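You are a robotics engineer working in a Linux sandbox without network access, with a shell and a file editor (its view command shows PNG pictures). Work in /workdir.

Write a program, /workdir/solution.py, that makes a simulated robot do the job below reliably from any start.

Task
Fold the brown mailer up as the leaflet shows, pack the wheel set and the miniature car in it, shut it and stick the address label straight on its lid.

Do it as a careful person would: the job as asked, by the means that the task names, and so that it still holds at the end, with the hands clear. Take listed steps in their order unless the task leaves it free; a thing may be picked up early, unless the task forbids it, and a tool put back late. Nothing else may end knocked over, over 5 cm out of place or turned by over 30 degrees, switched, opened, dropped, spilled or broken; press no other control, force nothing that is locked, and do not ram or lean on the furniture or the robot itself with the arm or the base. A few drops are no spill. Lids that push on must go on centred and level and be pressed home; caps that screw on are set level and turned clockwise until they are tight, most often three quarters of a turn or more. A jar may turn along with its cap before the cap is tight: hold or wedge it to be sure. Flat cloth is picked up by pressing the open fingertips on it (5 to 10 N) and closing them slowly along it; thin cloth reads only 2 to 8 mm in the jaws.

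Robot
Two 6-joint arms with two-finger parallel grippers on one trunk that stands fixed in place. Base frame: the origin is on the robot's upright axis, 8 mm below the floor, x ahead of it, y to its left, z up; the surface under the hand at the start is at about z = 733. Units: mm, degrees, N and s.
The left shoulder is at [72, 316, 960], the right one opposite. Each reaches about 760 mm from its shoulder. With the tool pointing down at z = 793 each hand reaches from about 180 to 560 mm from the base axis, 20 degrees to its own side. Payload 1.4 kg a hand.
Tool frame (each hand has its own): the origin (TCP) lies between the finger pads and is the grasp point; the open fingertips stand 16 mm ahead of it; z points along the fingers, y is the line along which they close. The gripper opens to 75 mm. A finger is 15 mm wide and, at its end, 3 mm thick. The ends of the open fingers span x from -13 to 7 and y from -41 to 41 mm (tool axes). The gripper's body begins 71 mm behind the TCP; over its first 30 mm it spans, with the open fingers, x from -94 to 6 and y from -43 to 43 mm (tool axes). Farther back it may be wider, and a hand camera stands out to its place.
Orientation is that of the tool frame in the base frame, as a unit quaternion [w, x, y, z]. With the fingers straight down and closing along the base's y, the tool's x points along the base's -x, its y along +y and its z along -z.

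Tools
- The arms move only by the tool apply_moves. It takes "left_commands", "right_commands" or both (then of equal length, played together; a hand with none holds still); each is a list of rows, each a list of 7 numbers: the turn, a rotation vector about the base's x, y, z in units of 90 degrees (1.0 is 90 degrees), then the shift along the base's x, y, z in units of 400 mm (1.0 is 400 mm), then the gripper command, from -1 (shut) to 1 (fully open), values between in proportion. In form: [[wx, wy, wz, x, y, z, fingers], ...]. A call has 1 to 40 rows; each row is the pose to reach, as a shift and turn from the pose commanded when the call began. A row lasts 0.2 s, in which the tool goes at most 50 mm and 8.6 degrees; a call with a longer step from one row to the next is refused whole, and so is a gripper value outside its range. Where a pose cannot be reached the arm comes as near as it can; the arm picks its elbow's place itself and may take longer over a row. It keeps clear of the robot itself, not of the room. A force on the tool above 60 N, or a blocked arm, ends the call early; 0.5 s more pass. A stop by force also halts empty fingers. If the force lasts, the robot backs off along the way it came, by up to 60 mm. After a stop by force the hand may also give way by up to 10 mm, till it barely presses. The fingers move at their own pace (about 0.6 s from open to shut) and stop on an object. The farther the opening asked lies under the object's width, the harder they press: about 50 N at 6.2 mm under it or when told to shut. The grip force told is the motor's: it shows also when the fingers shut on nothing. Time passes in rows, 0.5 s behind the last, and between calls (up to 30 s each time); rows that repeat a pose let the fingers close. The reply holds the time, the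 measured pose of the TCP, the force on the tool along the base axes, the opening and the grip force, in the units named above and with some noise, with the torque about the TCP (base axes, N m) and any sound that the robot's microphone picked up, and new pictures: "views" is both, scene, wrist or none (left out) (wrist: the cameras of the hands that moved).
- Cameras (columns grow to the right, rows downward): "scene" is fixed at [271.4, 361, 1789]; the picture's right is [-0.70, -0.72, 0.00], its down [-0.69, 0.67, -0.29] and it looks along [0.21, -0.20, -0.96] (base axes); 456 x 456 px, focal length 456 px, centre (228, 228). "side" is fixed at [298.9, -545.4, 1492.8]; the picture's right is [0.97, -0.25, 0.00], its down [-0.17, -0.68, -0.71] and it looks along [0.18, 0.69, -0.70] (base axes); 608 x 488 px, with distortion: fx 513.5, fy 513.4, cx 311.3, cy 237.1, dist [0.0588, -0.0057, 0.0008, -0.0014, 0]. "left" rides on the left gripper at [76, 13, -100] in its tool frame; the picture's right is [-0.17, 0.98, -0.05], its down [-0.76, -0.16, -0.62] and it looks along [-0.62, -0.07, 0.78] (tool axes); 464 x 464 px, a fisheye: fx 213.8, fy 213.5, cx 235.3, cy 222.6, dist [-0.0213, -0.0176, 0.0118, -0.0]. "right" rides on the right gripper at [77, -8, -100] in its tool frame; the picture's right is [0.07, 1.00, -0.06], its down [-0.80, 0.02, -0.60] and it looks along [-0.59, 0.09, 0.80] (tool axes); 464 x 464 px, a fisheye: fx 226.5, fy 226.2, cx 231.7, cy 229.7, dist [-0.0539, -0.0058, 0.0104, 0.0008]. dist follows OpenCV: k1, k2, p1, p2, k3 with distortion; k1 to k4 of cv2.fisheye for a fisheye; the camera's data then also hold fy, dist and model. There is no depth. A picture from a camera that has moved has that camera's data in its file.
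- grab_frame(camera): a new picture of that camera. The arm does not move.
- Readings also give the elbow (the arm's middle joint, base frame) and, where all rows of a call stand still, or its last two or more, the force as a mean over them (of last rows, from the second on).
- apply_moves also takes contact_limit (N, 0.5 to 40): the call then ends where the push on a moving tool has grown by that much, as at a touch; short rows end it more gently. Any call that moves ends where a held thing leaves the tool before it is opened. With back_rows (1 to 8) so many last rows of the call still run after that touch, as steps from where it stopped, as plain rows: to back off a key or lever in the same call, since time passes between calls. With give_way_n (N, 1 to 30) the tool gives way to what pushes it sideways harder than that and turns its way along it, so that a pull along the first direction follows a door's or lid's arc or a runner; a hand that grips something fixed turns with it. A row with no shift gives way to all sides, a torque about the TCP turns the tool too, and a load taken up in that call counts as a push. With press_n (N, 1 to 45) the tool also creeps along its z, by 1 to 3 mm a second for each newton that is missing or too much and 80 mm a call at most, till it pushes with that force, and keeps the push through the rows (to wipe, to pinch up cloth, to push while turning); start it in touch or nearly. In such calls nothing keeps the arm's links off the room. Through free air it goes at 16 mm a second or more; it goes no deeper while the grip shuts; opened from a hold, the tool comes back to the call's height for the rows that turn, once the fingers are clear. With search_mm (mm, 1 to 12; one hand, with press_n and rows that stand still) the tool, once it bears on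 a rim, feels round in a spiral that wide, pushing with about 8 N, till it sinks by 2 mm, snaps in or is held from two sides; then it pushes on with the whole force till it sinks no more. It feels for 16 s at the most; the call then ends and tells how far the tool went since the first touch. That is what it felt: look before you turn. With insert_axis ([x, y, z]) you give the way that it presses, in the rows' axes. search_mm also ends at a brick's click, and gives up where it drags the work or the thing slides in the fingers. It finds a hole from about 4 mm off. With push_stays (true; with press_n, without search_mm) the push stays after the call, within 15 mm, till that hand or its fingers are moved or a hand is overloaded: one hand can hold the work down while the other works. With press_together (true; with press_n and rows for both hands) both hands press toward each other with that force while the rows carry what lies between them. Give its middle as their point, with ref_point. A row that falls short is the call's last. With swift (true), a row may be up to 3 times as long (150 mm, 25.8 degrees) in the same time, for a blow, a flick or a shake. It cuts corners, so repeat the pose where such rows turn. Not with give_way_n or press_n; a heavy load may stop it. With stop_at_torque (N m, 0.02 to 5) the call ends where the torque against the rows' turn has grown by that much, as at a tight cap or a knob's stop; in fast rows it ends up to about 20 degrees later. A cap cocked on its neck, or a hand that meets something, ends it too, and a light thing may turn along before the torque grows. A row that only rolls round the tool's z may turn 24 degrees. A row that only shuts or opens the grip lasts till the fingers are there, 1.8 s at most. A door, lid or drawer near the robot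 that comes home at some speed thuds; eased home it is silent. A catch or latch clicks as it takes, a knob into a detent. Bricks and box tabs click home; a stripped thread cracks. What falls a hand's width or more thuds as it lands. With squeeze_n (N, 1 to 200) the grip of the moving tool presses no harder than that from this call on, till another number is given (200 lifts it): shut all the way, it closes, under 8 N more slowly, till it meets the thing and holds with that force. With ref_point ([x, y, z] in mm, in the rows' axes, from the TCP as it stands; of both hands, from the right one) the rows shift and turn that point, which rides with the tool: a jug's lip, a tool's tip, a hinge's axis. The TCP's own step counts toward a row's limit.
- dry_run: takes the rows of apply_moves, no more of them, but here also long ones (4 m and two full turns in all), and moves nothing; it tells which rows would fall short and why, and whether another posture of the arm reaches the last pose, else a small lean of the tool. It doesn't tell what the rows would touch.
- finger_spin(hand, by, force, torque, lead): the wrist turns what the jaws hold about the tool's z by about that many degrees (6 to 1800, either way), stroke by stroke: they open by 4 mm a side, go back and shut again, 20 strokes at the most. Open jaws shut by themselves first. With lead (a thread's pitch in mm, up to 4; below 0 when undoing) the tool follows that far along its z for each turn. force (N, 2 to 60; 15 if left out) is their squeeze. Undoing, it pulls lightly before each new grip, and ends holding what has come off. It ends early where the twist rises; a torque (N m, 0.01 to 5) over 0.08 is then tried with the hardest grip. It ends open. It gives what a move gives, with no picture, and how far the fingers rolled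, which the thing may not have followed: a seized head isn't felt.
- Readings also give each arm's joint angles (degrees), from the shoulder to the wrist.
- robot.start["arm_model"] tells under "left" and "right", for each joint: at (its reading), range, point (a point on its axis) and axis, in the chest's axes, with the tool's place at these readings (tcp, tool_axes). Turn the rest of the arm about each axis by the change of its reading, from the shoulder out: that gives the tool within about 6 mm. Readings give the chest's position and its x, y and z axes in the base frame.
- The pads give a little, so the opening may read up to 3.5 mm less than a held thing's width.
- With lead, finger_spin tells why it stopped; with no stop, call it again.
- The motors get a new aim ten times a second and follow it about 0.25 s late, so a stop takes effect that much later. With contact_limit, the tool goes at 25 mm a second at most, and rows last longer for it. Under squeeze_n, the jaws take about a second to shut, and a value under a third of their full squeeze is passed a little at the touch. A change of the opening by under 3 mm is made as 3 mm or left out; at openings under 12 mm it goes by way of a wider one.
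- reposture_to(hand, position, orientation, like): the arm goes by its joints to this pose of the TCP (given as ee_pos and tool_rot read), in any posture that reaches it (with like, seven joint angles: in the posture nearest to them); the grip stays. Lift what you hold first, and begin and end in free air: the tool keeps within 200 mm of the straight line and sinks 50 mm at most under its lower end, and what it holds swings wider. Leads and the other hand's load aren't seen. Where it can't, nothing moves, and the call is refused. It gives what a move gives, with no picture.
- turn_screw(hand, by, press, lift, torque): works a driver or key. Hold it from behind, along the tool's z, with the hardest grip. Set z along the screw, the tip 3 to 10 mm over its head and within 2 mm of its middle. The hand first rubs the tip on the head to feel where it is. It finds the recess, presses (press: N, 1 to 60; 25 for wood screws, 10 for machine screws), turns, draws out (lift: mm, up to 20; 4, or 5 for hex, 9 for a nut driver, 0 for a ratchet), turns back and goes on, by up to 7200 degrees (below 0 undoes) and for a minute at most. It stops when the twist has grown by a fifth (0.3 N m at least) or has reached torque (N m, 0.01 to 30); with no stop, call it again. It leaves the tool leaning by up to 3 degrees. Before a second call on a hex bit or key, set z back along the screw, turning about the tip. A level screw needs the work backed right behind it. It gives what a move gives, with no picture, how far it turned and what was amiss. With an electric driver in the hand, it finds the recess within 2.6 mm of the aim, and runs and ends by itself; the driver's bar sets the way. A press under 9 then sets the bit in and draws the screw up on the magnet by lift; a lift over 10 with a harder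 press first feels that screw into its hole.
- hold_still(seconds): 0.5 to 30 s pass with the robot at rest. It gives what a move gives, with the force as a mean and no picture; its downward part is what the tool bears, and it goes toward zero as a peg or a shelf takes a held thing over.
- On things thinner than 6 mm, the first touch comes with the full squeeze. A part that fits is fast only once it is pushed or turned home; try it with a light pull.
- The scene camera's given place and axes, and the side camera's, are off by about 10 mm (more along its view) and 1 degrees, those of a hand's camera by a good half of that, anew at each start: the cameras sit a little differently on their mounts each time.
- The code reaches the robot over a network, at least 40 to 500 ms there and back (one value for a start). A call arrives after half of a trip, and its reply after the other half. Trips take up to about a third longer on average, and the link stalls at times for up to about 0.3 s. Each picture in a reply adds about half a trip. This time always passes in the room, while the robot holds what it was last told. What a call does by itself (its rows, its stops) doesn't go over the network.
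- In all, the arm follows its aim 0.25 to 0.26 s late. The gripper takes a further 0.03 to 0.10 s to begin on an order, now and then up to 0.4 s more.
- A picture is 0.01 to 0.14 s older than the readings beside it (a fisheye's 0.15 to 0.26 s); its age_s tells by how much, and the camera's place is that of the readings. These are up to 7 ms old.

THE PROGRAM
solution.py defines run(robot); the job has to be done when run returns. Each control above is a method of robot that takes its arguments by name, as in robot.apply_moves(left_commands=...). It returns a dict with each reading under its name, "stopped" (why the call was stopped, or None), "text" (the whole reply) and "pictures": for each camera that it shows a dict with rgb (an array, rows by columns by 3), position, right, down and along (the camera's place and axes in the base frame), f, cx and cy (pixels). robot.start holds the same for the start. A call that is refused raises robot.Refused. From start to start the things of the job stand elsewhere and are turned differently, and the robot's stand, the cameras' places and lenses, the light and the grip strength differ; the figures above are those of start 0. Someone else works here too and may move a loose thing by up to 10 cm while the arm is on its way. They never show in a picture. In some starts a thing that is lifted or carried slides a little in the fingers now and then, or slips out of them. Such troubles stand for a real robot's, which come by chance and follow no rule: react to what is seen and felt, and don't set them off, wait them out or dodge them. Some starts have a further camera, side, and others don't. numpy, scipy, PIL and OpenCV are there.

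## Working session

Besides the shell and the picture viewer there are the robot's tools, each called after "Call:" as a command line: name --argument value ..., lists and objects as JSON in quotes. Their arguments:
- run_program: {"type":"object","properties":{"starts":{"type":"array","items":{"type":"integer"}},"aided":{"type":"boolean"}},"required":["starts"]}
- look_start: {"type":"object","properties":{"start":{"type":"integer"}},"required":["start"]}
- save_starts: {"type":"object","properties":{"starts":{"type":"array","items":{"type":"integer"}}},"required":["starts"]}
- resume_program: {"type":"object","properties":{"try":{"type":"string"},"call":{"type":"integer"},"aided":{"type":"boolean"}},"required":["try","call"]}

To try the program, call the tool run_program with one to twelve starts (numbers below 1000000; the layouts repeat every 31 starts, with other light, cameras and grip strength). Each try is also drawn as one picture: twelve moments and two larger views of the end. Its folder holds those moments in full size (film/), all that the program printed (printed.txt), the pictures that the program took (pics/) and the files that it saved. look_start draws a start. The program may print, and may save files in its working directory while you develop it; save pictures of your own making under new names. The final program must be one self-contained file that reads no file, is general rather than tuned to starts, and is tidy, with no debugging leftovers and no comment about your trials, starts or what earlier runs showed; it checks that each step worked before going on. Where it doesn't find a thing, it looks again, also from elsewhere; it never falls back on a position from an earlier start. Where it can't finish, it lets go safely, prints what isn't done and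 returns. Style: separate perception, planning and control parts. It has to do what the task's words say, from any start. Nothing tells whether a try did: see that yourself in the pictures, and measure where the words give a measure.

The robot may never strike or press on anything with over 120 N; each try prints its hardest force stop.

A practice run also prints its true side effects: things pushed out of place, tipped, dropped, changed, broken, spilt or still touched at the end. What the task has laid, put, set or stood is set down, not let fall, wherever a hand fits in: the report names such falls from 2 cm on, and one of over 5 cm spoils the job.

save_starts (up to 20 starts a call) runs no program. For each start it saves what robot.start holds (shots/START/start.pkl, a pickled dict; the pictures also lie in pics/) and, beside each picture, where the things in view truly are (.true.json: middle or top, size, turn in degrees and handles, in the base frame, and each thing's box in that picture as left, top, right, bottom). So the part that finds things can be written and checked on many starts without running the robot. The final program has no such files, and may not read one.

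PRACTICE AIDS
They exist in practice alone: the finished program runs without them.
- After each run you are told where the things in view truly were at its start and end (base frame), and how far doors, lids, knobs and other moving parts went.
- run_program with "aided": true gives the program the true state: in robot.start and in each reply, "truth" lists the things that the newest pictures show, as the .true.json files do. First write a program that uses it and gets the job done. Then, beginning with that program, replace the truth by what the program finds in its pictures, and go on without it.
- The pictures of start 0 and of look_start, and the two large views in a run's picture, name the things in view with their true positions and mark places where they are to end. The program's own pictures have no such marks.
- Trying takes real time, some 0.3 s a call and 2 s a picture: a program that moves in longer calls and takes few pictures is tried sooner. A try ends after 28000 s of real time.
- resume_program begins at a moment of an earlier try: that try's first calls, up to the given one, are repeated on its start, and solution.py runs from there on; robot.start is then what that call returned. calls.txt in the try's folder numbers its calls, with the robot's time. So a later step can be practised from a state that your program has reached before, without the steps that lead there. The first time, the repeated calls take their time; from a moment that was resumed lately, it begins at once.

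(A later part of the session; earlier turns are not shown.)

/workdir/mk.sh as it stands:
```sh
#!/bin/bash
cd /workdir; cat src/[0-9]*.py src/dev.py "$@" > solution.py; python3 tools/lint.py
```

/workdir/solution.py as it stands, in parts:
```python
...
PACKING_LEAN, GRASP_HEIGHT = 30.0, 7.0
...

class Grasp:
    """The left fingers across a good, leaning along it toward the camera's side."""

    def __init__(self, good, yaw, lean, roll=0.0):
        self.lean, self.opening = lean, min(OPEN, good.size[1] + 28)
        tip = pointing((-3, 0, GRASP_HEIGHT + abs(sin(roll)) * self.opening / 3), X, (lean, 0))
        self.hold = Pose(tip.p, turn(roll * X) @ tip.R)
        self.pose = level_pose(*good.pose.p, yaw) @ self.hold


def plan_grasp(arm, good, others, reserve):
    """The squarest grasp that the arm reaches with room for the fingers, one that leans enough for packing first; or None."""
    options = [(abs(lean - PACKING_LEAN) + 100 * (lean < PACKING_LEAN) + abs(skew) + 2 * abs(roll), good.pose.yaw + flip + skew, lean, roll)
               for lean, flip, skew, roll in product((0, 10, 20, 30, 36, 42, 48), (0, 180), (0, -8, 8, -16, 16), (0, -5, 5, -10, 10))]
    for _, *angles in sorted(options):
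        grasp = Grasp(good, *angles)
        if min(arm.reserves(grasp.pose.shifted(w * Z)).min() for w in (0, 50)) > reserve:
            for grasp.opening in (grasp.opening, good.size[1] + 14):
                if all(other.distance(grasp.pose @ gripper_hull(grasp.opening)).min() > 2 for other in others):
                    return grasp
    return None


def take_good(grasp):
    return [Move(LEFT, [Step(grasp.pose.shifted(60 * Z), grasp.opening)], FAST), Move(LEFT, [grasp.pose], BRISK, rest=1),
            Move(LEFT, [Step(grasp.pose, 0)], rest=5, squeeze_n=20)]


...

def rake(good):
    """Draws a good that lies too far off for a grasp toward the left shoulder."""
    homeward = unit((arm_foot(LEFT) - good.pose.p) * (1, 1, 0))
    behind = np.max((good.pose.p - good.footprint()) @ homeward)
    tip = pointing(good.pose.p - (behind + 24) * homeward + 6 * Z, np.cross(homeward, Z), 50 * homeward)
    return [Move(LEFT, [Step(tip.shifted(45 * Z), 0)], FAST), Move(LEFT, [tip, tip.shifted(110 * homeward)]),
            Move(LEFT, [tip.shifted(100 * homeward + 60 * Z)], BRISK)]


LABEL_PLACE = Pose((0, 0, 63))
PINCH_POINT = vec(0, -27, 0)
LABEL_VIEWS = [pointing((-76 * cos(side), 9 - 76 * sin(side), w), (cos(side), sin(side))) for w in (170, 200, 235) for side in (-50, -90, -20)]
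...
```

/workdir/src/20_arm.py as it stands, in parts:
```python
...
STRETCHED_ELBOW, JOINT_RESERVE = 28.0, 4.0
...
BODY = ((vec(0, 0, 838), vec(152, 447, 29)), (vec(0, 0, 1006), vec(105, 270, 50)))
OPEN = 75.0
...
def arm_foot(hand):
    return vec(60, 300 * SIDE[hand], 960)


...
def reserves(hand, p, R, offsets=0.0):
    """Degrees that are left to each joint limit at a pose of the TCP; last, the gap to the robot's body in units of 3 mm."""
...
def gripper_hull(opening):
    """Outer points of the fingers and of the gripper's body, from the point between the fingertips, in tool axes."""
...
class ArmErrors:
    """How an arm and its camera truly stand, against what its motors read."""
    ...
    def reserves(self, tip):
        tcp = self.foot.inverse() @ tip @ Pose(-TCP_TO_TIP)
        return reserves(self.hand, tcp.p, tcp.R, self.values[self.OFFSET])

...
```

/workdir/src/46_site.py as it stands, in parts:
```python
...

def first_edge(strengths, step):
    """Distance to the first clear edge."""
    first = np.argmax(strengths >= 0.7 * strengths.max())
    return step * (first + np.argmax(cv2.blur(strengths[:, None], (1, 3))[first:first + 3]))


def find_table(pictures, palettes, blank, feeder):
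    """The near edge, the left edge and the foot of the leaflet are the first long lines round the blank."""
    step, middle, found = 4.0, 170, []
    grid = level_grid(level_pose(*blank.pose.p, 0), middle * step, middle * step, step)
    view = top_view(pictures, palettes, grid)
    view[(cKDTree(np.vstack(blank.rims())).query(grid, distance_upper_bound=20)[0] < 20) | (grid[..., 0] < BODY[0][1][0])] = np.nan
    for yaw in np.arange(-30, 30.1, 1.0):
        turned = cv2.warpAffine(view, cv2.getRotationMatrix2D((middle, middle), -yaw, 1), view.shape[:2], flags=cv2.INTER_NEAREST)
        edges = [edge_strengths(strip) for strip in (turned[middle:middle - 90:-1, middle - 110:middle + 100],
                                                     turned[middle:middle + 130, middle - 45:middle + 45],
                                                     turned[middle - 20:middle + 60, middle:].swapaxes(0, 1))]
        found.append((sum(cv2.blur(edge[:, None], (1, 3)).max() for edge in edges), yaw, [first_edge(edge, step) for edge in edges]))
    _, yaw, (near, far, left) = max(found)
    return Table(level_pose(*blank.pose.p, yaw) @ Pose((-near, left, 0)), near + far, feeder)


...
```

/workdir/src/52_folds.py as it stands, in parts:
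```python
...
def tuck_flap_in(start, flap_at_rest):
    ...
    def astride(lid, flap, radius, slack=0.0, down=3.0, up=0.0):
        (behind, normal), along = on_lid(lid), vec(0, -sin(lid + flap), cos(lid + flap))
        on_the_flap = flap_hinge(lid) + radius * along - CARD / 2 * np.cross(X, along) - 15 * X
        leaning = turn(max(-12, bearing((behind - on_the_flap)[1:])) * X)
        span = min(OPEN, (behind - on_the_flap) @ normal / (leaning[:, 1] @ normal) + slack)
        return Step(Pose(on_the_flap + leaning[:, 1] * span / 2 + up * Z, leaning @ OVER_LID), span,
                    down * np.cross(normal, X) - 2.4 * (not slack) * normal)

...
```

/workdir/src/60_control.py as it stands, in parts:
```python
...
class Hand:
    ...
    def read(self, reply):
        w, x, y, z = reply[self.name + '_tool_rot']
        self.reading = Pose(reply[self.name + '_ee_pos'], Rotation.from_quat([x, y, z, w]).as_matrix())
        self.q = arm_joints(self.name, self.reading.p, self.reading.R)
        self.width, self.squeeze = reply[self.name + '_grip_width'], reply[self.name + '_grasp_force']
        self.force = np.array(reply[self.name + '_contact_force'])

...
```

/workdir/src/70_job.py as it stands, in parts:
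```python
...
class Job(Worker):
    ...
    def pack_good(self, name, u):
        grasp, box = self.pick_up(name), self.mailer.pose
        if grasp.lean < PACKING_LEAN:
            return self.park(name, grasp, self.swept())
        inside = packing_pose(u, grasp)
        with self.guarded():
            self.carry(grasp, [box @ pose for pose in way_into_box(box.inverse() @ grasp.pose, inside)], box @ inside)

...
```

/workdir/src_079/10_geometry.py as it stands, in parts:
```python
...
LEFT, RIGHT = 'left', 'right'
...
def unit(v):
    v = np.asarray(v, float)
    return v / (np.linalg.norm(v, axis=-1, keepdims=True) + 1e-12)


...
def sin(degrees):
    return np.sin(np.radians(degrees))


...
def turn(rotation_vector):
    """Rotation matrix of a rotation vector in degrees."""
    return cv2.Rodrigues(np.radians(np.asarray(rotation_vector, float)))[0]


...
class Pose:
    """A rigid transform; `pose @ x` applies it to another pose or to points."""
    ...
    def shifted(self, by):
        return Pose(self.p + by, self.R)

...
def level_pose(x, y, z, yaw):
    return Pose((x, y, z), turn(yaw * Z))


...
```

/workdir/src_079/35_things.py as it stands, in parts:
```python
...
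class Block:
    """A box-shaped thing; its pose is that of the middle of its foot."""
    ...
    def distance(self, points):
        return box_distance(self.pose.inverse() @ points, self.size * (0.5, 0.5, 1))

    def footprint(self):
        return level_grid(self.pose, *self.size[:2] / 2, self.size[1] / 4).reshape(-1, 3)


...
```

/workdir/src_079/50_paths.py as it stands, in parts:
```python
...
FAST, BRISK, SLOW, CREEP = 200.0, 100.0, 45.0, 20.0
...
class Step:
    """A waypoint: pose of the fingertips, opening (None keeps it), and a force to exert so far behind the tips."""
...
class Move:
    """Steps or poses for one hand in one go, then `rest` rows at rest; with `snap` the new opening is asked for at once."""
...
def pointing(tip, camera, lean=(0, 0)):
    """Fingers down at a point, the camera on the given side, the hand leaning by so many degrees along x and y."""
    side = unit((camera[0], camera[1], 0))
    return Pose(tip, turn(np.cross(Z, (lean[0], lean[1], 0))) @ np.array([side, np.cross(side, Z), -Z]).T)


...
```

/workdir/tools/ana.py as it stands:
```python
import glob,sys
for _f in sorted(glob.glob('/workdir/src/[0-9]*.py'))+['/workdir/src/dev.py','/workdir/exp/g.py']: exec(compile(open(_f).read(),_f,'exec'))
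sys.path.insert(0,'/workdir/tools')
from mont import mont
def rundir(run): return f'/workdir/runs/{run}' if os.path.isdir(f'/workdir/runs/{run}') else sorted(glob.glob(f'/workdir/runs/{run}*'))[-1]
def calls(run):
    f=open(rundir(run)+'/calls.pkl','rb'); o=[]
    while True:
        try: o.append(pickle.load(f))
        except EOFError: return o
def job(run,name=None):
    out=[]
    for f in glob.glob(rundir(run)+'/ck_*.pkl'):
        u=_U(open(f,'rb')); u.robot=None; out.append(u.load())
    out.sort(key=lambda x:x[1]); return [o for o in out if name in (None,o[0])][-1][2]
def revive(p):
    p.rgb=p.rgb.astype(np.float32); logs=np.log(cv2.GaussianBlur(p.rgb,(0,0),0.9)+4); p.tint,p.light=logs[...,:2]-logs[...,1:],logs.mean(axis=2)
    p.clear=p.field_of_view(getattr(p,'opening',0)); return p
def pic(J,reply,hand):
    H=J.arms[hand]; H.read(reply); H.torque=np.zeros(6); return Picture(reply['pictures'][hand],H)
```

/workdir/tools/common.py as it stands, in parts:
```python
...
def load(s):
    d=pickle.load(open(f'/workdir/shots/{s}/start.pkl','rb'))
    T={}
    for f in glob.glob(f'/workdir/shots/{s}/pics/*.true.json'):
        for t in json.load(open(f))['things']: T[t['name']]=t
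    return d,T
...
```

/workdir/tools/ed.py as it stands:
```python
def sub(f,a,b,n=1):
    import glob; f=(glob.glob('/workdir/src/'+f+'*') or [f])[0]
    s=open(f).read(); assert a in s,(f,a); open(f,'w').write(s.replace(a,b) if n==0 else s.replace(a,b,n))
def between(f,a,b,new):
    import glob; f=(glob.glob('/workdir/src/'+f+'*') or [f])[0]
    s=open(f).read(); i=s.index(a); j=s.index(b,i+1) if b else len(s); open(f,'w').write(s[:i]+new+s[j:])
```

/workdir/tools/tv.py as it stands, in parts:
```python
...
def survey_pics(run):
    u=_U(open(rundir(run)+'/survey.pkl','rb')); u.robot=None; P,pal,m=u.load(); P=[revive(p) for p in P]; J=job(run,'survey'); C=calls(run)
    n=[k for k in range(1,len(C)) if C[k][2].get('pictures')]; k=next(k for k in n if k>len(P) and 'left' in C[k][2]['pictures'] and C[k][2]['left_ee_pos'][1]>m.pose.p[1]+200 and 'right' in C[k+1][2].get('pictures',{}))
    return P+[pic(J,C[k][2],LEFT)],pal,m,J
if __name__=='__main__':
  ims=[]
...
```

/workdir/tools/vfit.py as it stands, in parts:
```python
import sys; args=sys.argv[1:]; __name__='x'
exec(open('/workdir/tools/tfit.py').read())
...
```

View /tmp/m.png

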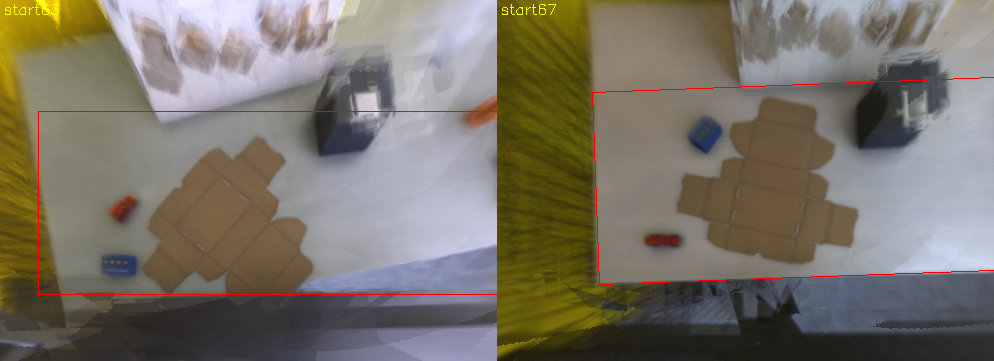

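```bash
cd /workdir && R=$(ls runs/*/survey.pkl | cut -d/ -f2 | awk -F_start '{a[$2%31]=$0} END{for(k in a)print a[k]}' | sort); echo $R; cat > /tmp/t.py <<'E'
__name__='x'
exec(open('/workdir/tools/tv.py').read())
for run in sys.argv[1:]:
    try: P,pal,m,J=survey_pics(run)
    except Exception as e: print(run,'ERR',e); continue
    t=find_table(P,pal,m,J.table.feeder); print(run,t.pose.p[:2].round(),'%.0f'%t.pose.yaw,t.depth,end=' | ')
E
sed -i "s/^__name__='x'//" /tmp/t.py; sed -i "s/^if __name__=='__main__':/if sys.argv[0].endswith('tv.py'):/" tools/tv.py; python3 /tmp/t.py $R; echo; python3 - <<'E'
exec(open('/workdir/tools/ed.py').read())
sub('46_',"(grid[..., 0] < BODY[0][1][0])]","(grid[..., 0] < BODY[0][1][0] + 28)]")
between('46_','def first_edge','def find_table','''def first_edge(strengths, step):
    """Distance to the first clear edge, or to the end if none shows."""
    strengths = np.r_[strengths, 0.25]
    first = np.argmax(strengths >= 0.7 * strengths.max())
    return step * (first + np.argmax(cv2.blur(strengths[:, None], (1, 3))[first:first + 3]))


''')
E
python3 /tmp/t.py $R
```

```text
061_start4 074_start7 077_start21 079_start31 079_start33 079_start44 079_start47 086_start63 086_start65 086_start67 086_start68 086_start71 086_start72
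061_start4 [223. 446.] 0 460.0 | 074_start7 [222. 577.] 12 488.0 | 077_start21 [227. 496.] 2 484.0 | 079_start31 [177. 554.] 12 468.0 | 079_start33 [180. 594.] 7 488.0 | 079_start44 [263. 608.] 9 492.0 | 079_start47 [306. 435.] -9 488.0 | 086_start63 [167. 626.] 0 456.0 | 086_start65 [273. 424.] 5 480.0 | 086_start67 [191. 466.] 2 480.0 | 086_start68 [246. 425.] 4 480.0 | 086_start71 [330. 428.] -10 492.0 | 086_start72 [298. 406.] -7 472.0 | 
061_start4 [223. 446.] 0 460.0 | 074_start7 [222. 577.] 12 488.0 | 077_start21 [227. 496.] 2 484.0 | 079_start31 [177. 554.] 12 468.0 | 079_start33 [180. 594.] 7 488.0 | 079_start44 [263. 608.] 9 492.0 | 079_start47 [310. 434.] -9 484.0 | 086_start63 [ 57. 534.] 13 480.0 | 086_start65 [273. 424.] 5 480.0 | 086_start67 [191. 466.] 2 480.0 | 086_start68 [246. 425.] 4 480.0 | 086_start71 [330. 428.] -10 492.0 | 086_start72 [298. 406.] -7 472.0 | 
```

```bash
cd /workdir && ST=3.3 C=3 python3 tools/tv.py 086_start63 079_start33 079_start44; cat > tools/gmap.py <<'E'
exec(open('/workdir/tools/ana.py').read())
a=ArmErrors(LEFT)
print('     '+''.join('%7d'%y for y in range(600,99,-100)))
for x in (260,220,190,160,130):
    row=''
    for y in range(600,99,-100):
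        row+=' '
        for yaw in range(0,180,30):
            g=plan_grasp(a,Block(level_pose(x,y,728,yaw),(75,50,19)),[],JOINT_RESERVE); row+='-' if not g else 'P' if g.lean>=30 else 'o'
    print('%5d'%x+row)
g=plan_grasp(a,Block(level_pose(158,469,728,83),(75,50,19)),[],JOINT_RESERVE); print(g and (g.lean,g.pose.R[:,0]))
Ls=pickle.load(open('/workdir/layouts.pkl','rb'))
print(sorted((int(g[0][0]),int(g[0][1]),s,n[0]) for s,L in Ls.items() if s<31 for n,g in L['goods'].items() if g[0][0]<330))
E
time python3 tools/gmap.py
```

```text
086_start63 [ 56.8 534.2 731.7] 13 480.0
079_start33 [180.  593.6 738.2] 7 488.0
079_start44 [262.8 608.  733. ] 9 492.0
         600    500    400    300    200    100
  260 PPPPPP PPPPPP ooPPPP ooPPPo ooPPPo oPPPPo
  220 PPPPPP PPPPPP -oPPPo -oPPPo -oPPPo -PPPPo
  190 PPPPPP ooooPP -----o ------ ------ ------
  160 PPPPPP oo-ooo ------ ------ ------ ------
  130 PPPPPP oo-ooo ------ ------ ------ ------
None
[(241, 414, 1, 'w'), (265, 401, 14, 'm'), (277, 224, 19, 'm'), (298, 484, 0, 'm'), (306, 269, 29, 'm'), (314, 295, 5, 'm'), (316, 298, 6, 'm'), (322, 513, 26, 'm')]
real	0m13.786s
user	0m13.925s
sys	0m0.044s
```

View /tmp/m.png

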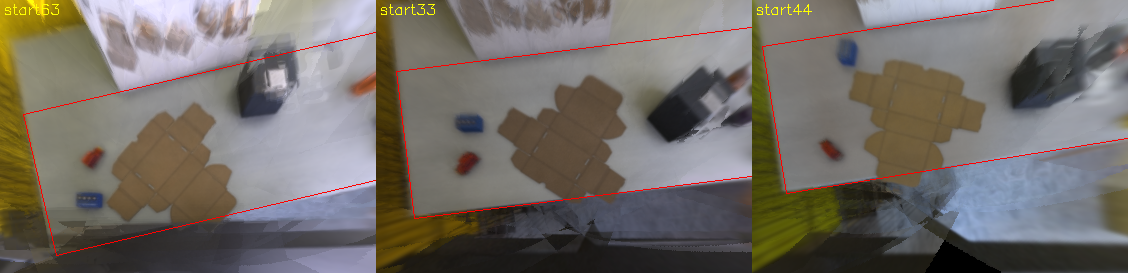

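```bash
cd /workdir && python3 - <<'E'
exec(open('/workdir/tools/ed.py').read())
between('54_','class Grasp','def take_good','''class Grasp:
    """The left fingers across a good, leaning along it toward the camera's side."""

    def __init__(self, good, yaw, lean, roll=0.0, off_centre=0.0):
        self.lean, self.opening = lean, min(OPEN, good.size[1] + 28)
        self.fits_box = lean >= PACKING_LEAN and not off_centre
        tip = pointing((off_centre - 3, 0, GRASP_HEIGHT + abs(sin(roll)) * self.opening / 3), X, (lean, 0))
        self.hold = Pose(tip.p, turn(roll * X) @ tip.R)
        self.pose = level_pose(*good.pose.p, yaw) @ self.hold


def plan_grasp(arm, good, others, reserve):
    """The squarest grasp that the arm reaches with room for the fingers, one that fits into the box first; or None."""
    options = [(abs(lean - PACKING_LEAN) + 100 * (lean < PACKING_LEAN) + abs(skew) + 2 * abs(roll) + 9 * abs(off_centre),
                good.pose.yaw + flip + skew, lean, roll, off_centre) for lean, flip, skew, roll, off_centre
               in product((0, 10, 20, 30, 36, 42, 48), (0, 180), (0, -8, 8, -16, 16), (0, -5, 5, -10, 10), (0, -22, 22))]
    for _, *option in sorted(options):
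        grasp = Grasp(good, *option)
        if all(arm.reserves(grasp.pose.shifted(w * Z)).min() > reserve for w in (0, 50)):
            for grasp.opening in (grasp.opening, good.size[1] + 14):
                if all(other.distance(grasp.pose @ gripper_hull(grasp.opening)).min() > 2 for other in others):
                    return grasp
    return None


''')
between('54_','def rake','LABEL_PLACE =','''def rake(good):
    """Draws a good that can't be grasped toward the left shoulder, or pushes it off if it lies too near."""
    homeward = (arm_foot(LEFT) - good.pose.p) * (1, 1, 0)
    way, lean = (unit(homeward), 50) if np.linalg.norm(homeward) > 400 else (-unit(homeward), 20)
    behind = np.max((good.pose.p - good.footprint()) @ way)
    tip = pointing(good.pose.p - (behind + 24) * way + 6 * Z, np.cross(homeward, Z), lean * way)
    return [Move(LEFT, [Step(tip.shifted(45 * Z), 0)], FAST), Move(LEFT, [tip, tip.shifted(110 * way)]),
            Move(LEFT, [tip.shifted(100 * way + 60 * Z)], BRISK)]


''')
sub('70_','if grasp.lean < PACKING_LEAN:','if not grasp.fits_box:')
sub('52_','2.4 * (not slack) * normal','(not slack) * np.interp(lid, [20, 64], [2.4, 3.4]) * normal')
E
python3 tools/gmap.py | head -7; sed -i "s/^LAST=.*/LAST=None/" exp/g.py; ./mk.sh exp/g.py
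```

```text
         600    500    400    300    200    100
  260 PPPPPP PPPPPP ooPPPP ooPPPo ooPPPo oPPPPo
  220 PPPPPP PPPPPP -oPPPo -oPPPo -oPPPo -PPPPo
  190 PPPPPP ooooPP --o-oo --o-o- --o-o- -PP-o-
  160 PPPPPP oooooo ------ ------ ------ ------
  130 PPPPPP oooooo ------ ------ ------ ------
(0, array([-0.1, -1. ,  0. ]))
```

Call:
run_program --starts '[63,72,73,74,76,77]' --aided true

```text
start 63: the program ran to its end; ended at 441 s after 185 calls; force stops 0; side effects: none; picture: runs/089_start63/film.png
truly, at the start (base frame, mm): brown mailer middle [363.0, 183.0, 727.0], turned 138.0 degrees; wheel set middle [241.0, 414.0, 734.0], turned 87.0 degrees; brown mailer inside top [360.0, 180.0, 729.0], turned 138.0 degrees; miniature car middle [379.0, 397.0, 735.0], turned -36.0 degrees; address label middle [514.0, -137.0, 801.0], turned -84.0 degrees; brown mailer lid middle [249.0, 59.0, 727.0], turned to -0.0 degrees (shut 90.0, open 0.0); brown mailer right front ear middle [339.0, 318.0, 727.0], turned to -0.0 degrees (shut 90.0, open 0.0); brown mailer tuck flap middle [195.0, 0.0, 727.0], turned to -0.0 degrees (shut 90.0, open 0.0); brown mailer left lid wing middle [323.0, -9.0, 727.0], turned to 0.0 degrees (shut 90.0, open 0.0); brown mailer right wall top middle [248.0, 288.0, 727.0], turned to 0.0 degrees (shut 90.0, open 0.0); brown mailer right inner wall middle [223.0, 311.0, 727.0], turned to 0.0 degrees (shut 90.0, open 0.0); brown mailer right outer wall middle [274.0, 264.0, 727.0], turned to -0.0 degrees (shut 90.0, open 0.0); brown mailer back wall middle [305.0, 121.0, 727.0], turned to -0.0 degrees (shut 90.0, open 0.0); brown mailer left back ear middle [386.0, 48.0, 727.0], turned to 0.0 degrees (shut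 90.0, open 0.0); brown mailer right lid wing middle [175.0, 127.0, 727.0], turned to 0.0 degrees (shut 90.0, open 0.0); brown mailer front wall middle [420.0, 246.0, 727.0], turned to 0.0 degrees (shut 90.0, open 0.0)
truly, at the end (base frame, mm): brown mailer middle [393.0, 139.0, 727.0], turned 8.0 degrees; wheel set middle [466.0, 485.0, 734.0], turned 23.0 degrees; brown mailer inside top [392.0, 143.0, 729.0], turned 8.0 degrees; miniature car middle [505.0, 385.0, 735.0], turned 10.0 degrees; address label middle [514.0, -137.0, 801.0], turned -84.0 degrees; brown mailer back wall middle [381.0, 224.0, 727.0], turned to 0.0 degrees (shut 90.0, open 0.0); brown mailer lid middle [369.0, 306.0, 727.0], turned to -0.1 degrees (shut 90.0, open 0.0); brown mailer right lid wing middle [468.0, 320.0, 727.0], turned to 0.0 degrees (shut 90.0, open 0.0); brown mailer right back ear middle [489.0, 237.0, 727.0], turned to 0.0 degrees (shut 90.0, open 0.0); brown mailer tuck flap middle [358.0, 384.0, 734.0], turned to 13.3 degrees (shut 90.0, open 0.0); brown mailer left lid wing middle [270.0, 292.0, 727.0], turned to 0.1 degrees (shut 90.0, open 0.0); brown mailer left back ear middle [274.0, 207.0, 727.0], turned to 0.0 degrees (shut 90.0, open 0.0); brown mailer right outer wall middle [512.0, 156.0, 727.0], turned to 0.4 degrees (shut 90.0, open 0.0); brown mailer right wall top middle [546.0, 161.0, 728.0], turned to 0.1 degrees (shut 90.0, open 0.0); brown mailer left outer wall middle [274.0, 123.0, 727.0], turned to 0.4 degrees (shut 90.0, open 0.0); brown mailer right inner wall middle [580.0, 166.0, 728.0], turned to 0.0 degrees (shut 90.0, open 0.0)
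truly, parts that move: brown mailer lid turns from 90 (shut) to 0 (open) degrees: -0 at the start, -0.8 to 0.1 on the way, -0.1 at the end; brown mailer right front ear turns from 90 (shut) to 0 (open) degrees: -0 at the start, -0 to -0 on the way, 0 at the end; brown mailer tuck flap turns from 90 (shut) to 0 (open) degrees: -0 at the start, -0 to 42.5 on the way, 13.3 at the end; brown mailer left lid wing turns from 90 (shut) to 0 (open) degrees: 0 at the start, 0 to 0.1 on the way, 0.1 at the end; brown mailer right wall top turns from 90 (shut) to 0 (open) degrees: 0 at the start, 0 to 0.1 on the way, 0.1 at the end; brown mailer right inner wall turns from 90 (shut) to 0 (open) degrees: 0 at the start, 0 to 0 on the way, 0 at the end; brown mailer right outer wall turns from 90 (shut) to 0 (open) degrees: -0 at the start, -0 to 0.8 on the way, 0.4 at the end; brown mailer back wall turns from 90 (shut) to 0 (open) degrees: -0 at the start, -1.8 to 0.1 on the way, 0 at the end

start 72: the program ran to its end; ended at 1154 s after 457 calls; force stops 0; side effects: none; picture: runs/089_start72/film.png
truly, at the start (base frame, mm): brown mailer middle [396.0, -80.0, 716.0], turned -57.0 degrees; wheel set middle [470.0, 171.0, 724.0], turned 60.0 degrees; brown mailer inside top [400.0, -78.0, 718.0], turned -57.0 degrees; miniature car middle [594.0, 277.0, 725.0], turned -48.0 degrees; address label middle [545.0, -347.0, 790.0], turned -119.0 degrees; brown mailer front wall middle [325.0, -126.0, 716.0], turned to 0.0 degrees (shut 90.0, open 0.0); brown mailer right front ear middle [385.0, -217.0, 716.0], turned to -0.0 degrees (shut 90.0, open 0.0); brown mailer left front ear middle [267.0, -34.0, 716.0], turned to -0.0 degrees (shut 90.0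, open 0.0); brown mailer right outer wall middle [461.0, -181.0, 716.0], turned to -0.0 degrees (shut 90.0, open 0.0); brown mailer left outer wall middle [331.0, 21.0, 716.0], turned to -0.0 degrees (shut 90.0, open 0.0); brown mailer right wall top middle [480.0, -211.0, 716.0], turned to 0.0 degrees (shut 90.0, open 0.0); brown mailer left wall top middle [313.0, 50.0, 716.0], turned to -0.0 degrees (shut 90.0, open 0.0); brown mailer back wall middle [468.0, -34.0, 716.0], turned to -0.0 degrees (shut 90.0, open 0.0); brown mailer right inner wall middle [499.0, -239.0, 716.0], turned to 0.0 degrees (shut 90.0, open 0.0); brown mailer left inner wall middle [294.0, 79.0, 716.0], turned to 0.0 degrees (shut 90.0, open 0.0); brown mailer right back ear middle [525.0, -126.0, 716.0], turned to 0.0 degrees (shut 90.0, open 0.0)
truly, at the end (base frame, mm): brown mailer middle [420.0, 94.0, 716.0], turned -91.0 degrees; wheel set middle [422.0, 72.0, 727.0], turned 178.0 degrees; brown mailer inside top [424.0, 94.0, 718.0], turned -91.0 degrees; miniature car middle [419.0, 131.0, 728.0], turned -2.0 degrees; address label middle [421.0, 92.0, 779.0], turned -91.0 degrees; lemon jelly jar middle [285.0, -743.0, 747.0], turned -65.0 degrees; crate cover middle [149.0, 809.0, 794.0], its own corners [[-136.0, 534.0, 795.0], [361.0, 488.0, 794.0], [434.0, 1083.0, 794.0], [-63.0, 1129.0, 794.0]], 100% lying open; grape jelly jar middle [374.0, -753.0, 747.0], turned -116.0 degrees; peach jelly jar middle [431.0, -715.0, 747.0], turned -140.0 degrees; cherry jelly jar middle [276.0, -827.0, 747.0], turned -99.0 degrees; brown mailer left wall top middle [422.0, 180.0, 780.0], turned to 89.7 degrees (shut 90.0, open 0.0); brown mailer left front ear middle [391.0, 180.0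, 747.0], turned to 89.5 degrees (shut 90.0, open 0.0); mint jelly jar middle [365.0, -837.0, 747.0], turned -48.0 degrees; label feeder middle [583.0, -368.0, 752.0], turned -119.0 degrees; brown mailer left outer wall middle [422.0, 183.0, 748.0], turned to 89.6 degrees (shut 90.0, open 0.0); brown mailer left inner wall middle [422.0, 176.0, 749.0], turned to 89.6 degrees (shut 90.0, open 0.0)
truly, parts that move: brown mailer front wall turns from 90 (shut) to 0 (open) degrees: 0 at the start, 0 to 147.1 on the way, 89.2 at the end; brown mailer right front ear turns from 90 (shut) to 0 (open) degrees: -0 at the start, -27.9 to 172 on the way, 89.6 at the end; brown mailer left front ear turns from 90 (shut) to 0 (open) degrees: -0 at the start, -27.9 to 171.9 on the way, 89.5 at the end; brown mailer right outer wall turns from 90 (shut) to 0 (open) degrees: -0 at the start, -0.1 to 90.6 on the way, 89.6 at the end; brown mailer left outer wall turns from 90 (shut) to 0 (open) degrees: -0 at the start, -0.1 to 90.7 on the way, 89.6 at the end; brown mailer right wall top turns from 90 (shut) to 0 (open) degrees: 0 at the start, 0 to 98.2 on the way, 93.7 at the end; brown mailer left wall top turns from 90 (shut) to 0 (open) degrees: -0 at the start, -0 to 91 on the way, 89.7 at the end; brown mailer back wall turns from 90 (shut) to 0 (open) degrees: -0 at the start, -0 to 151.7 on the way, 91.2 at the end

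start 73: the program ran to its end; ended at 530 s after 184 calls; force stops 0; side effects: none; picture: runs/089_start73/film.png
truly, at the start (base frame, mm): brown mailer middle [360.0, -154.0, 720.0], turned -109.0 degrees; wheel set middle [396.0, 145.0, 728.0], turned 57.0 degrees; brown mailer inside top [363.0, -155.0, 721.0], turned -109.0 degrees; miniature car middle [509.0, 190.0, 729.0], turned -18.0 degrees; address label middle [409.0, -500.0, 794.0], turned -131.0 degrees; brown mailer left front ear middle [316.0, -24.0, 720.0], turned to -0.0 degrees (shut 90.0, open 0.0); brown mailer right outer wall middle [321.0, -267.0, 720.0], turned to -0.0 degrees (shut 90.0, open 0.0); brown mailer right wall top middle [310.0, -300.0, 720.0], turned to 0.0 degrees (shut 90.0, open 0.0); brown mailer right front ear middle [245.0, -229.0, 720.0], turned to -0.0 degrees (shut 90.0, open 0.0); brown mailer left wall top middle [410.0, -7.0, 720.0], turned to 0.0 degrees (shut 90.0, open 0.0); brown mailer right inner wall middle [298.0, -332.0, 720.0], turned to 0.0 degrees (shut 90.0, open 0.0); brown mailer left outer wall middle [399.0, -40.0, 720.0], turned to -0.0 degrees (shut 90.0, open 0.0); brown mailer left inner wall middle [421.0, 25.0, 720.0], turned to 0.0 degrees (shut 90.0, open 0.0); brown mailer front wall middle [280.0, -126.0, 720.0], turned to 0.0 degrees (shut 90.0, open 0.0); brown mailer right back ear middle [404.0, -283.0, 720.0], turned to 0.0 degrees (shut 90.0, open 0.0); brown mailer back wall middle [440.0, -181.0, 720.0], turned to -0.0 degrees (shut 90.0, open 0.0)
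truly, at the end (base frame, mm): brown mailer middle [419.0, 28.0, 720.0], turned -6.0 degrees; wheel set middle [645.0, 294.0, 728.0], turned -179.0 degrees; brown mailer inside top [419.0, 32.0, 722.0], turned -6.0 degrees; miniature car middle [269.0, -156.0, 729.0], turned -65.0 degrees; address label middle [409.0, -500.0, 794.0], turned -131.0 degrees; brown mailer tuck flap middle [444.0, 273.0, 729.0], turned to 18.6 degrees (shut 90.0, open 0.0); brown mailer front wall middle [410.0, -55.0, 727.0], turned to 13.3 degrees (shut 90.0, open 0.0); brown mailer lid middle [436.0, 196.0, 720.0], turned to -0.0 degrees (shut 90.0, open 0.0); brown mailer right front ear middle [518.0, -66.0, 727.0], turned to 0.2 degrees (shut 90.0, open 0.0); brown mailer left lid wing middle [337.0, 206.0, 720.0], turned to 0.1 degrees (shut 90.0, open 0.0); brown mailer left front ear middle [302.0, -43.0, 727.0], turned to 0.2 degrees (shut 90.0, open 0.0); brown mailer right lid wing middle [536.0, 185.0, 720.0], turned to 0.1 degrees (shut 90.0, open 0.0); brown mailer right outer wall middle [538.0, 16.0, 720.0], turned to 0.0 degrees (shut 90.0, open 0.0); brown mailer back wall middle [428.0, 113.0, 720.0], turned to -0.0 degrees (shut 90.0, open 0.0); brown mailer right wall top middle [573.0, 12.0, 720.0], turned to 0.1 degrees (shut 90.0, open 0.0); brown mailer left back ear middle [319.0, 122.0, 720.0], turned to 0.2 degrees (shut 90.0, open 0.0)
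truly, parts that move: brown mailer left front ear turns from 90 (shut) to 0 (open) degrees: -0 at the start, -0 to 0.2 on the way, 0.2 at the end; brown mailer right outer wall turns from 90 (shut) to 0 (open) degrees: -0 at the start, -0.1 to 0.6 on the way, 0 at the end; brown mailer right wall top turns from 90 (shut) to 0 (open) degrees: 0 at the start, -0.1 to 0.1 on the way, 0.1 at the end; brown mailer right front ear turns from 90 (shut) to 0 (open) degrees: -0 at the start, -0 to 0.2 on the way, 0.2 at the end; brown mailer left wall top turns from 90 (shut) to 0 (open) degrees: 0 at the start, 0 to 0.1 on the way, 0.1 at the end; brown mailer right inner wall turns from 90 (shut) to 0 (open) degrees: 0 at the start, -0.1 to 0 on the way, -0 at the end; brown mailer left outer wall turns from 90 (shut) to 0 (open) degrees: -0 at the start, -0 to 0.7 on the way, 0 at the end; brown mailer left inner wall turns from 90 (shut) to 0 (open) degrees: 0 at the start, 0 to 0 on the way, 0 at the end

start 74: the program ran to its end; ended at 1222 s after 491 calls; force stops 0; side effects: none; picture: runs/089_start74/film.png
truly, at the start (base frame, mm): brown mailer middle [364.0, 28.0, 731.0], turned -102.0 degrees; wheel set middle [583.0, 152.0, 739.0], turned 135.0 degrees; brown mailer inside top [368.0, 27.0, 732.0], turned -102.0 degrees; miniature car middle [521.0, 295.0, 739.0], turned 24.0 degrees; address label middle [413.0, -444.0, 805.0], turned -90.0 degrees; brown mailer right wall top middle [331.0, -123.0, 731.0], turned to 0.0 degrees (shut 90.0, open 0.0); brown mailer left front ear middle [305.0, 152.0, 731.0], turned to -0.0 degrees (shut 90.0, open 0.0); brown mailer right inner wall middle [324.0, -157.0, 731.0], turned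 to 0.0 degrees (shut 90.0, open 0.0); brown mailer right outer wall middle [338.0, -89.0, 731.0], turned to -0.0 degrees (shut 90.0, open 0.0); brown mailer left outer wall middle [389.0, 145.0, 731.0], turned to -0.0 degrees (shut 90.0, open 0.0); brown mailer front wall middle [281.0, 46.0, 731.0], turned to 0.0 degrees (shut 90.0, open 0.0); brown mailer right front ear middle [259.0, -60.0, 731.0], turned to -0.0 degrees (shut 90.0, open 0.0); brown mailer left wall top middle [397.0, 179.0, 731.0], turned to 0.0 degrees (shut 90.0, open 0.0); brown mailer right back ear middle [423.0, -96.0, 731.0], turned to 0.0 degrees (shut 90.0, open 0.0); brown mailer left inner wall middle [404.0, 213.0, 731.0], turned to 0.0 degrees (shut 90.0, open 0.0); brown mailer left back ear middle [468.0, 116.0, 731.0], turned to 0.0 degrees (shut 90.0, open 0.0)
truly, at the end (base frame, mm): brown mailer middle [407.0, 92.0, 731.0], turned -89.0 degrees; wheel set middle [407.0, 68.0, 742.0], turned -180.0 degrees; brown mailer inside top [411.0, 92.0, 732.0], turned -89.0 degrees; miniature car middle [405.0, 129.0, 742.0], turned 2.0 degrees; address label middle [409.0, 93.0, 793.0], turned -89.0 degrees; grape jelly jar middle [222.0, -689.0, 761.0], turned -124.0 degrees; lemon jelly jar middle [135.0, -667.0, 761.0], turned -73.0 degrees; peach jelly jar middle [389.0, -648.0, 761.0], turned -106.0 degrees; label feeder middle [456.0, -444.0, 767.0], turned -90.0 degrees; jelly jar lid middle [304.0, -731.0, 735.0], turned -104.0 degrees; mint jelly jar middle [201.0, -771.0, 761.0], turned -56.0 degrees; cherry jelly jar middle [114.0, -749.0, 761.0], turned -107.0 degrees; jelly jar lid middle [286.0, -803.0, 735.0], turned -104.0 degrees; brown mailer left wall top middle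 [405.0, 178.0, 794.0], turned to 92.2 degrees (shut 90.0, open 0.0); brown mailer left front ear middle [375.0, 177.0, 761.0], turned to 89.5 degrees (shut 90.0, open 0.0); crate cover middle [221.0, 889.0, 808.0], its own corners [[-101.0, 657.0, 810.0], [385.0, 541.0, 808.0], [542.0, 1120.0, 808.0], [56.0, 1236.0, 809.0]], 100% lying open
truly, parts that move: brown mailer right wall top turns from 90 (shut) to 0 (open) degrees: 0 at the start, 0 to 94.1 on the way, 92.9 at the end; brown mailer left front ear turns from 90 (shut) to 0 (open) degrees: -0 at the start, -42 to 172 on the way, 89.5 at the end; brown mailer right inner wall turns from 90 (shut) to 0 (open) degrees: 0 at the start, 0 to 134.6 on the way, 86.4 at the end; brown mailer right outer wall turns from 90 (shut) to 0 (open) degrees: -0 at the start, -0.1 to 90.6 on the way, 89.6 at the end; brown mailer left outer wall turns from 90 (shut) to 0 (open) degrees: -0 at the start, -0.1 to 90.7 on the way, 89.6 at the end; brown mailer front wall turns from 90 (shut) to 0 (open) degrees: 0 at the start, 0 to 150.7 on the way, 89.2 at the end; brown mailer right front ear turns from 90 (shut) to 0 (open) degrees: -0 at the start, -42 to 171.9 on the way, 90 at the end; brown mailer left wall top turns from 90 (shut) to 0 (open) degrees: 0 at the start, 0 to 93.8 on the way, 92.2 at the end

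start 76: the program ran to its end; ended at 1152 s after 469 calls; force stops 0; side effects: none; picture: runs/089_start76/film.png
truly, at the start (base frame, mm): brown mailer middle [472.0, 39.0, 736.0], turned 95.0 degrees; wheel set middle [547.0, 334.0, 743.0], turned -2.0 degrees; brown mailer inside top [468.0, 39.0, 737.0], turned 95.0 degrees; miniature car middle [265.0, 401.0, 745.0], turned 156.0 degrees; address label middle [510.0, -289.0, 810.0], turned -52.0 degrees; brown mailer right inner wall middle [454.0, 227.0, 736.0], turned to 0.0 degrees (shut 90.0, open 0.0); brown mailer right back ear middle [378.0, 139.0, 736.0], turned to 0.0 degrees (shut 90.0, open 0.0); brown mailer right wall top middle [457.0, 193.0, 736.0], turned to 0.0 degrees (shut 90.0, open 0.0); brown mailer right outer wall middle [460.0, 159.0, 736.0], turned to -0.0 degrees (shut 90.0, open 0.0); brown mailer right lid wing middle [294.0, 123.0, 736.0], turned to 0.0 degrees (shut 90.0, open 0.0); lemon jelly jar middle [483.0, -657.0, 766.0], turned -48.0 degrees; brown mailer right front ear middle [545.0, 155.0, 736.0], turned to -0.0 degrees (shut 90.0, open 0.0); brown mailer back wall middle [387.0, 31.0, 736.0], turned to -0.0 degrees (shut 90.0, open 0.0); brown mailer lid middle [304.0, 23.0, 736.0], turned to -0.0 degrees (shut 90.0, open 0.0); peach jelly jar middle [590.0, -588.0, 766.0], turned -6.0 degrees; label feeder middle [544.0, -262.0, 772.0], turned -52.0 degrees
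truly, at the end (base frame, mm): brown mailer middle [438.0, 154.0, 736.0], turned -80.0 degrees; wheel set middle [438.0, 131.0, 746.0], turned 9.0 degrees; brown mailer inside top [442.0, 155.0, 737.0], turned -80.0 degrees; miniature car middle [424.0, 187.0, 748.0], turned -172.0 degrees; address label middle [437.0, 151.0, 798.0], turned -81.0 degrees; brown mailer left wall top middle [424.0, 238.0, 799.0], turned to 89.2 degrees (shut 90.0, open 0.0); brown mailer left front ear middle [394.0, 233.0, 766.0], turned to 89.5 degrees (shut 90.0, open 0.0); brown mailer left outer wall middle [424.0, 241.0, 768.0], turned to 89.6 degrees (shut 90.0, open 0.0); brown mailer left inner wall middle [425.0, 234.0, 768.0], turned to 90.2 degrees (shut 90.0, open 0.0); brown mailer left lid wing middle [427.0, 229.0, 773.0], turned to 93.5 degrees (shut 90.0, open 0.0); brown mailer left back ear middle [453.0, 243.0, 765.0], turned to 89.5 degrees (shut 90.0, open 0.0); cherry jelly jar middle [499.0, -741.0, 766.0], turned -82.0 degrees; grape jelly jar middle [571.0, -640.0, 766.0], turned -99.0 degrees; peach jelly jar middle [590.0, -588.0, 766.0], turned -6.0 degrees
truly, parts that move: brown mailer right inner wall turns from 90 (shut) to 0 (open) degrees: 0 at the start, 0 to 131.4 on the way, 88.7 at the end; brown mailer right back ear turns from 90 (shut) to 0 (open) degrees: 0 at the start, -55.6 to 169.6 on the way, 90 at the end; brown mailer right wall top turns from 90 (shut) to 0 (open) degrees: 0 at the start, 0 to 91.8 on the way, 90.7 at the end; brown mailer right outer wall turns from 90 (shut) to 0 (open) degrees: -0 at the start, -0.1 to 90.6 on the way, 89.6 at the end; brown mailer right lid wing turns from 90 (shut) to 0 (open) degrees: 0 at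 the start, -1.4 to 160.1 on the way, 92.6 at the end; brown mailer right front ear turns from 90 (shut) to 0 (open) degrees: -0 at the start, -38 to 167.6 on the way, 90 at the end; brown mailer back wall turns from 90 (shut) to 0 (open) degrees: -0 at the start, -0 to 154.2 on the way, 91.2 at the end; brown mailer lid turns from 90 (shut) to 0 (open) degrees: -0 at the start, -24.3 to 91.4 on the way, 91.4 at the end

start 77: the program ran to its end; ended at 470 s after 177 calls; force stops 0; side effects: none; picture: runs/089_start77/film.png
truly, at the start (base frame, mm): brown mailer middle [425.0, 127.0, 728.0], turned -52.0 degrees; wheel set middle [589.0, 448.0, 735.0], turned -33.0 degrees; brown mailer inside top [428.0, 130.0, 730.0], turned -52.0 degrees; miniature car middle [353.0, 408.0, 737.0], turned 24.0 degrees; address label middle [516.0, -210.0, 802.0], turned -79.0 degrees; brown mailer front wall middle [358.0, 75.0, 728.0], turned to 0.0 degrees (shut 90.0, open 0.0); brown mailer right front ear middle [426.0, -10.0, 728.0], turned to -0.0 degrees (shut 90.0, open 0.0); brown mailer left front ear middle [292.0, 160.0, 728.0], turned to -0.0 degrees (shut 90.0, open 0.0); brown mailer left inner wall middle [307.0, 275.0, 728.0], turned to 0.0 degrees (shut 90.0, open 0.0); brown mailer left wall top middle [329.0, 249.0, 728.0], turned to 0.0 degrees (shut 90.0, open 0.0); brown mailer left outer wall middle [350.0, 221.0, 728.0], turned to -0.0 degrees (shut 90.0, open 0.0); brown mailer left back ear middle [423.0, 264.0, 728.0], turned to 0.0 degrees (shut 90.0, open 0.0); brown mailer right outer wall middle [499.0, 33.0, 728.0], turned to -0.0 degrees (shut 90.0, open 0.0); brown mailer right wall top middle [521.0, 6.0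, 728.0], turned to 0.0 degrees (shut 90.0, open 0.0); brown mailer right inner wall middle [542.0, -21.0, 728.0], turned to 0.0 degrees (shut 90.0, open 0.0); brown mailer left lid wing middle [495.0, 310.0, 728.0], turned to 0.0 degrees (shut 90.0, open 0.0)
truly, at the end (base frame, mm): brown mailer middle [428.0, 62.0, 728.0], turned -80.0 degrees; wheel set middle [589.0, 448.0, 735.0], turned -33.0 degrees; brown mailer inside top [432.0, 63.0, 730.0], turned -80.0 degrees; miniature car middle [327.0, 540.0, 737.0], turned 43.0 degrees; address label middle [516.0, -210.0, 802.0], turned -79.0 degrees; brown mailer left lid wing middle [478.0, 173.0, 842.0], turned to 0.1 degrees (shut 90.0, open 0.0); brown mailer tuck flap middle [514.0, 77.0, 919.0], turned to -16.7 degrees (shut 90.0, open 0.0); brown mailer lid middle [496.0, 74.0, 842.0], turned to -0.7 degrees (shut 90.0, open 0.0); brown mailer left front ear middle [349.0, 158.0, 758.0], turned to -12.8 degrees (shut 90.0, open 0.0); brown mailer right front ear middle [386.0, -54.0, 758.0], turned to -12.8 degrees (shut 90.0, open 0.0); brown mailer right lid wing middle [513.0, -24.0, 842.0], turned to 0.0 degrees (shut 90.0, open 0.0); brown mailer front wall middle [373.0, 53.0, 759.0], turned to 85.3 degrees (shut 90.0, open 0.0); brown mailer left outer wall middle [407.0, 181.0, 728.0], turned to 0.0 degrees (shut 90.0, open 0.0); brown mailer left back ear middle [477.0, 178.0, 757.0], turned to -28.7 degrees (shut 90.0, open 0.0); brown mailer back wall middle [485.0, 72.0, 760.0], turned to 82.8 degrees (shut 90.0, open 0.0); brown mailer left wall top middle [401.0, 215.0, 728.0], turned to 0.0 degrees (shut 90.0, open 0.0)
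truly, parts that move: brown mailer front wall turns from 90 (shut) to 0 (open) degrees: 0 at the start, 0 to 147.3 on the way, 85.3 at the end; brown mailer right front ear turns from 90 (shut) to 0 (open) degrees: -0 at the start, -28.6 to -0 on the way, -12.8 at the end; brown mailer left front ear turns from 90 (shut) to 0 (open) degrees: -0 at the start, -28.6 to -0 on the way, -12.8 at the end; brown mailer left inner wall turns from 90 (shut) to 0 (open) degrees: 0 at the start, -0.1 to 0.1 on the way, 0.1 at the end; brown mailer left wall top turns from 90 (shut) to 0 (open) degrees: 0 at the start, -0.1 to 0 on the way, 0 at the end; brown mailer left outer wall turns from 90 (shut) to 0 (open) degrees: -0 at the start, -0.1 to 0.3 on the way, 0 at the end; brown mailer left back ear turns from 90 (shut) to 0 (open) degrees: 0 at the start, -58 to 0 on the way, -28.7 at the end; brown mailer right outer wall turns from 90 (shut) to 0 (open) degrees: -0 at the start, -0 to 3.7 on the way, 0.1 at the end
```

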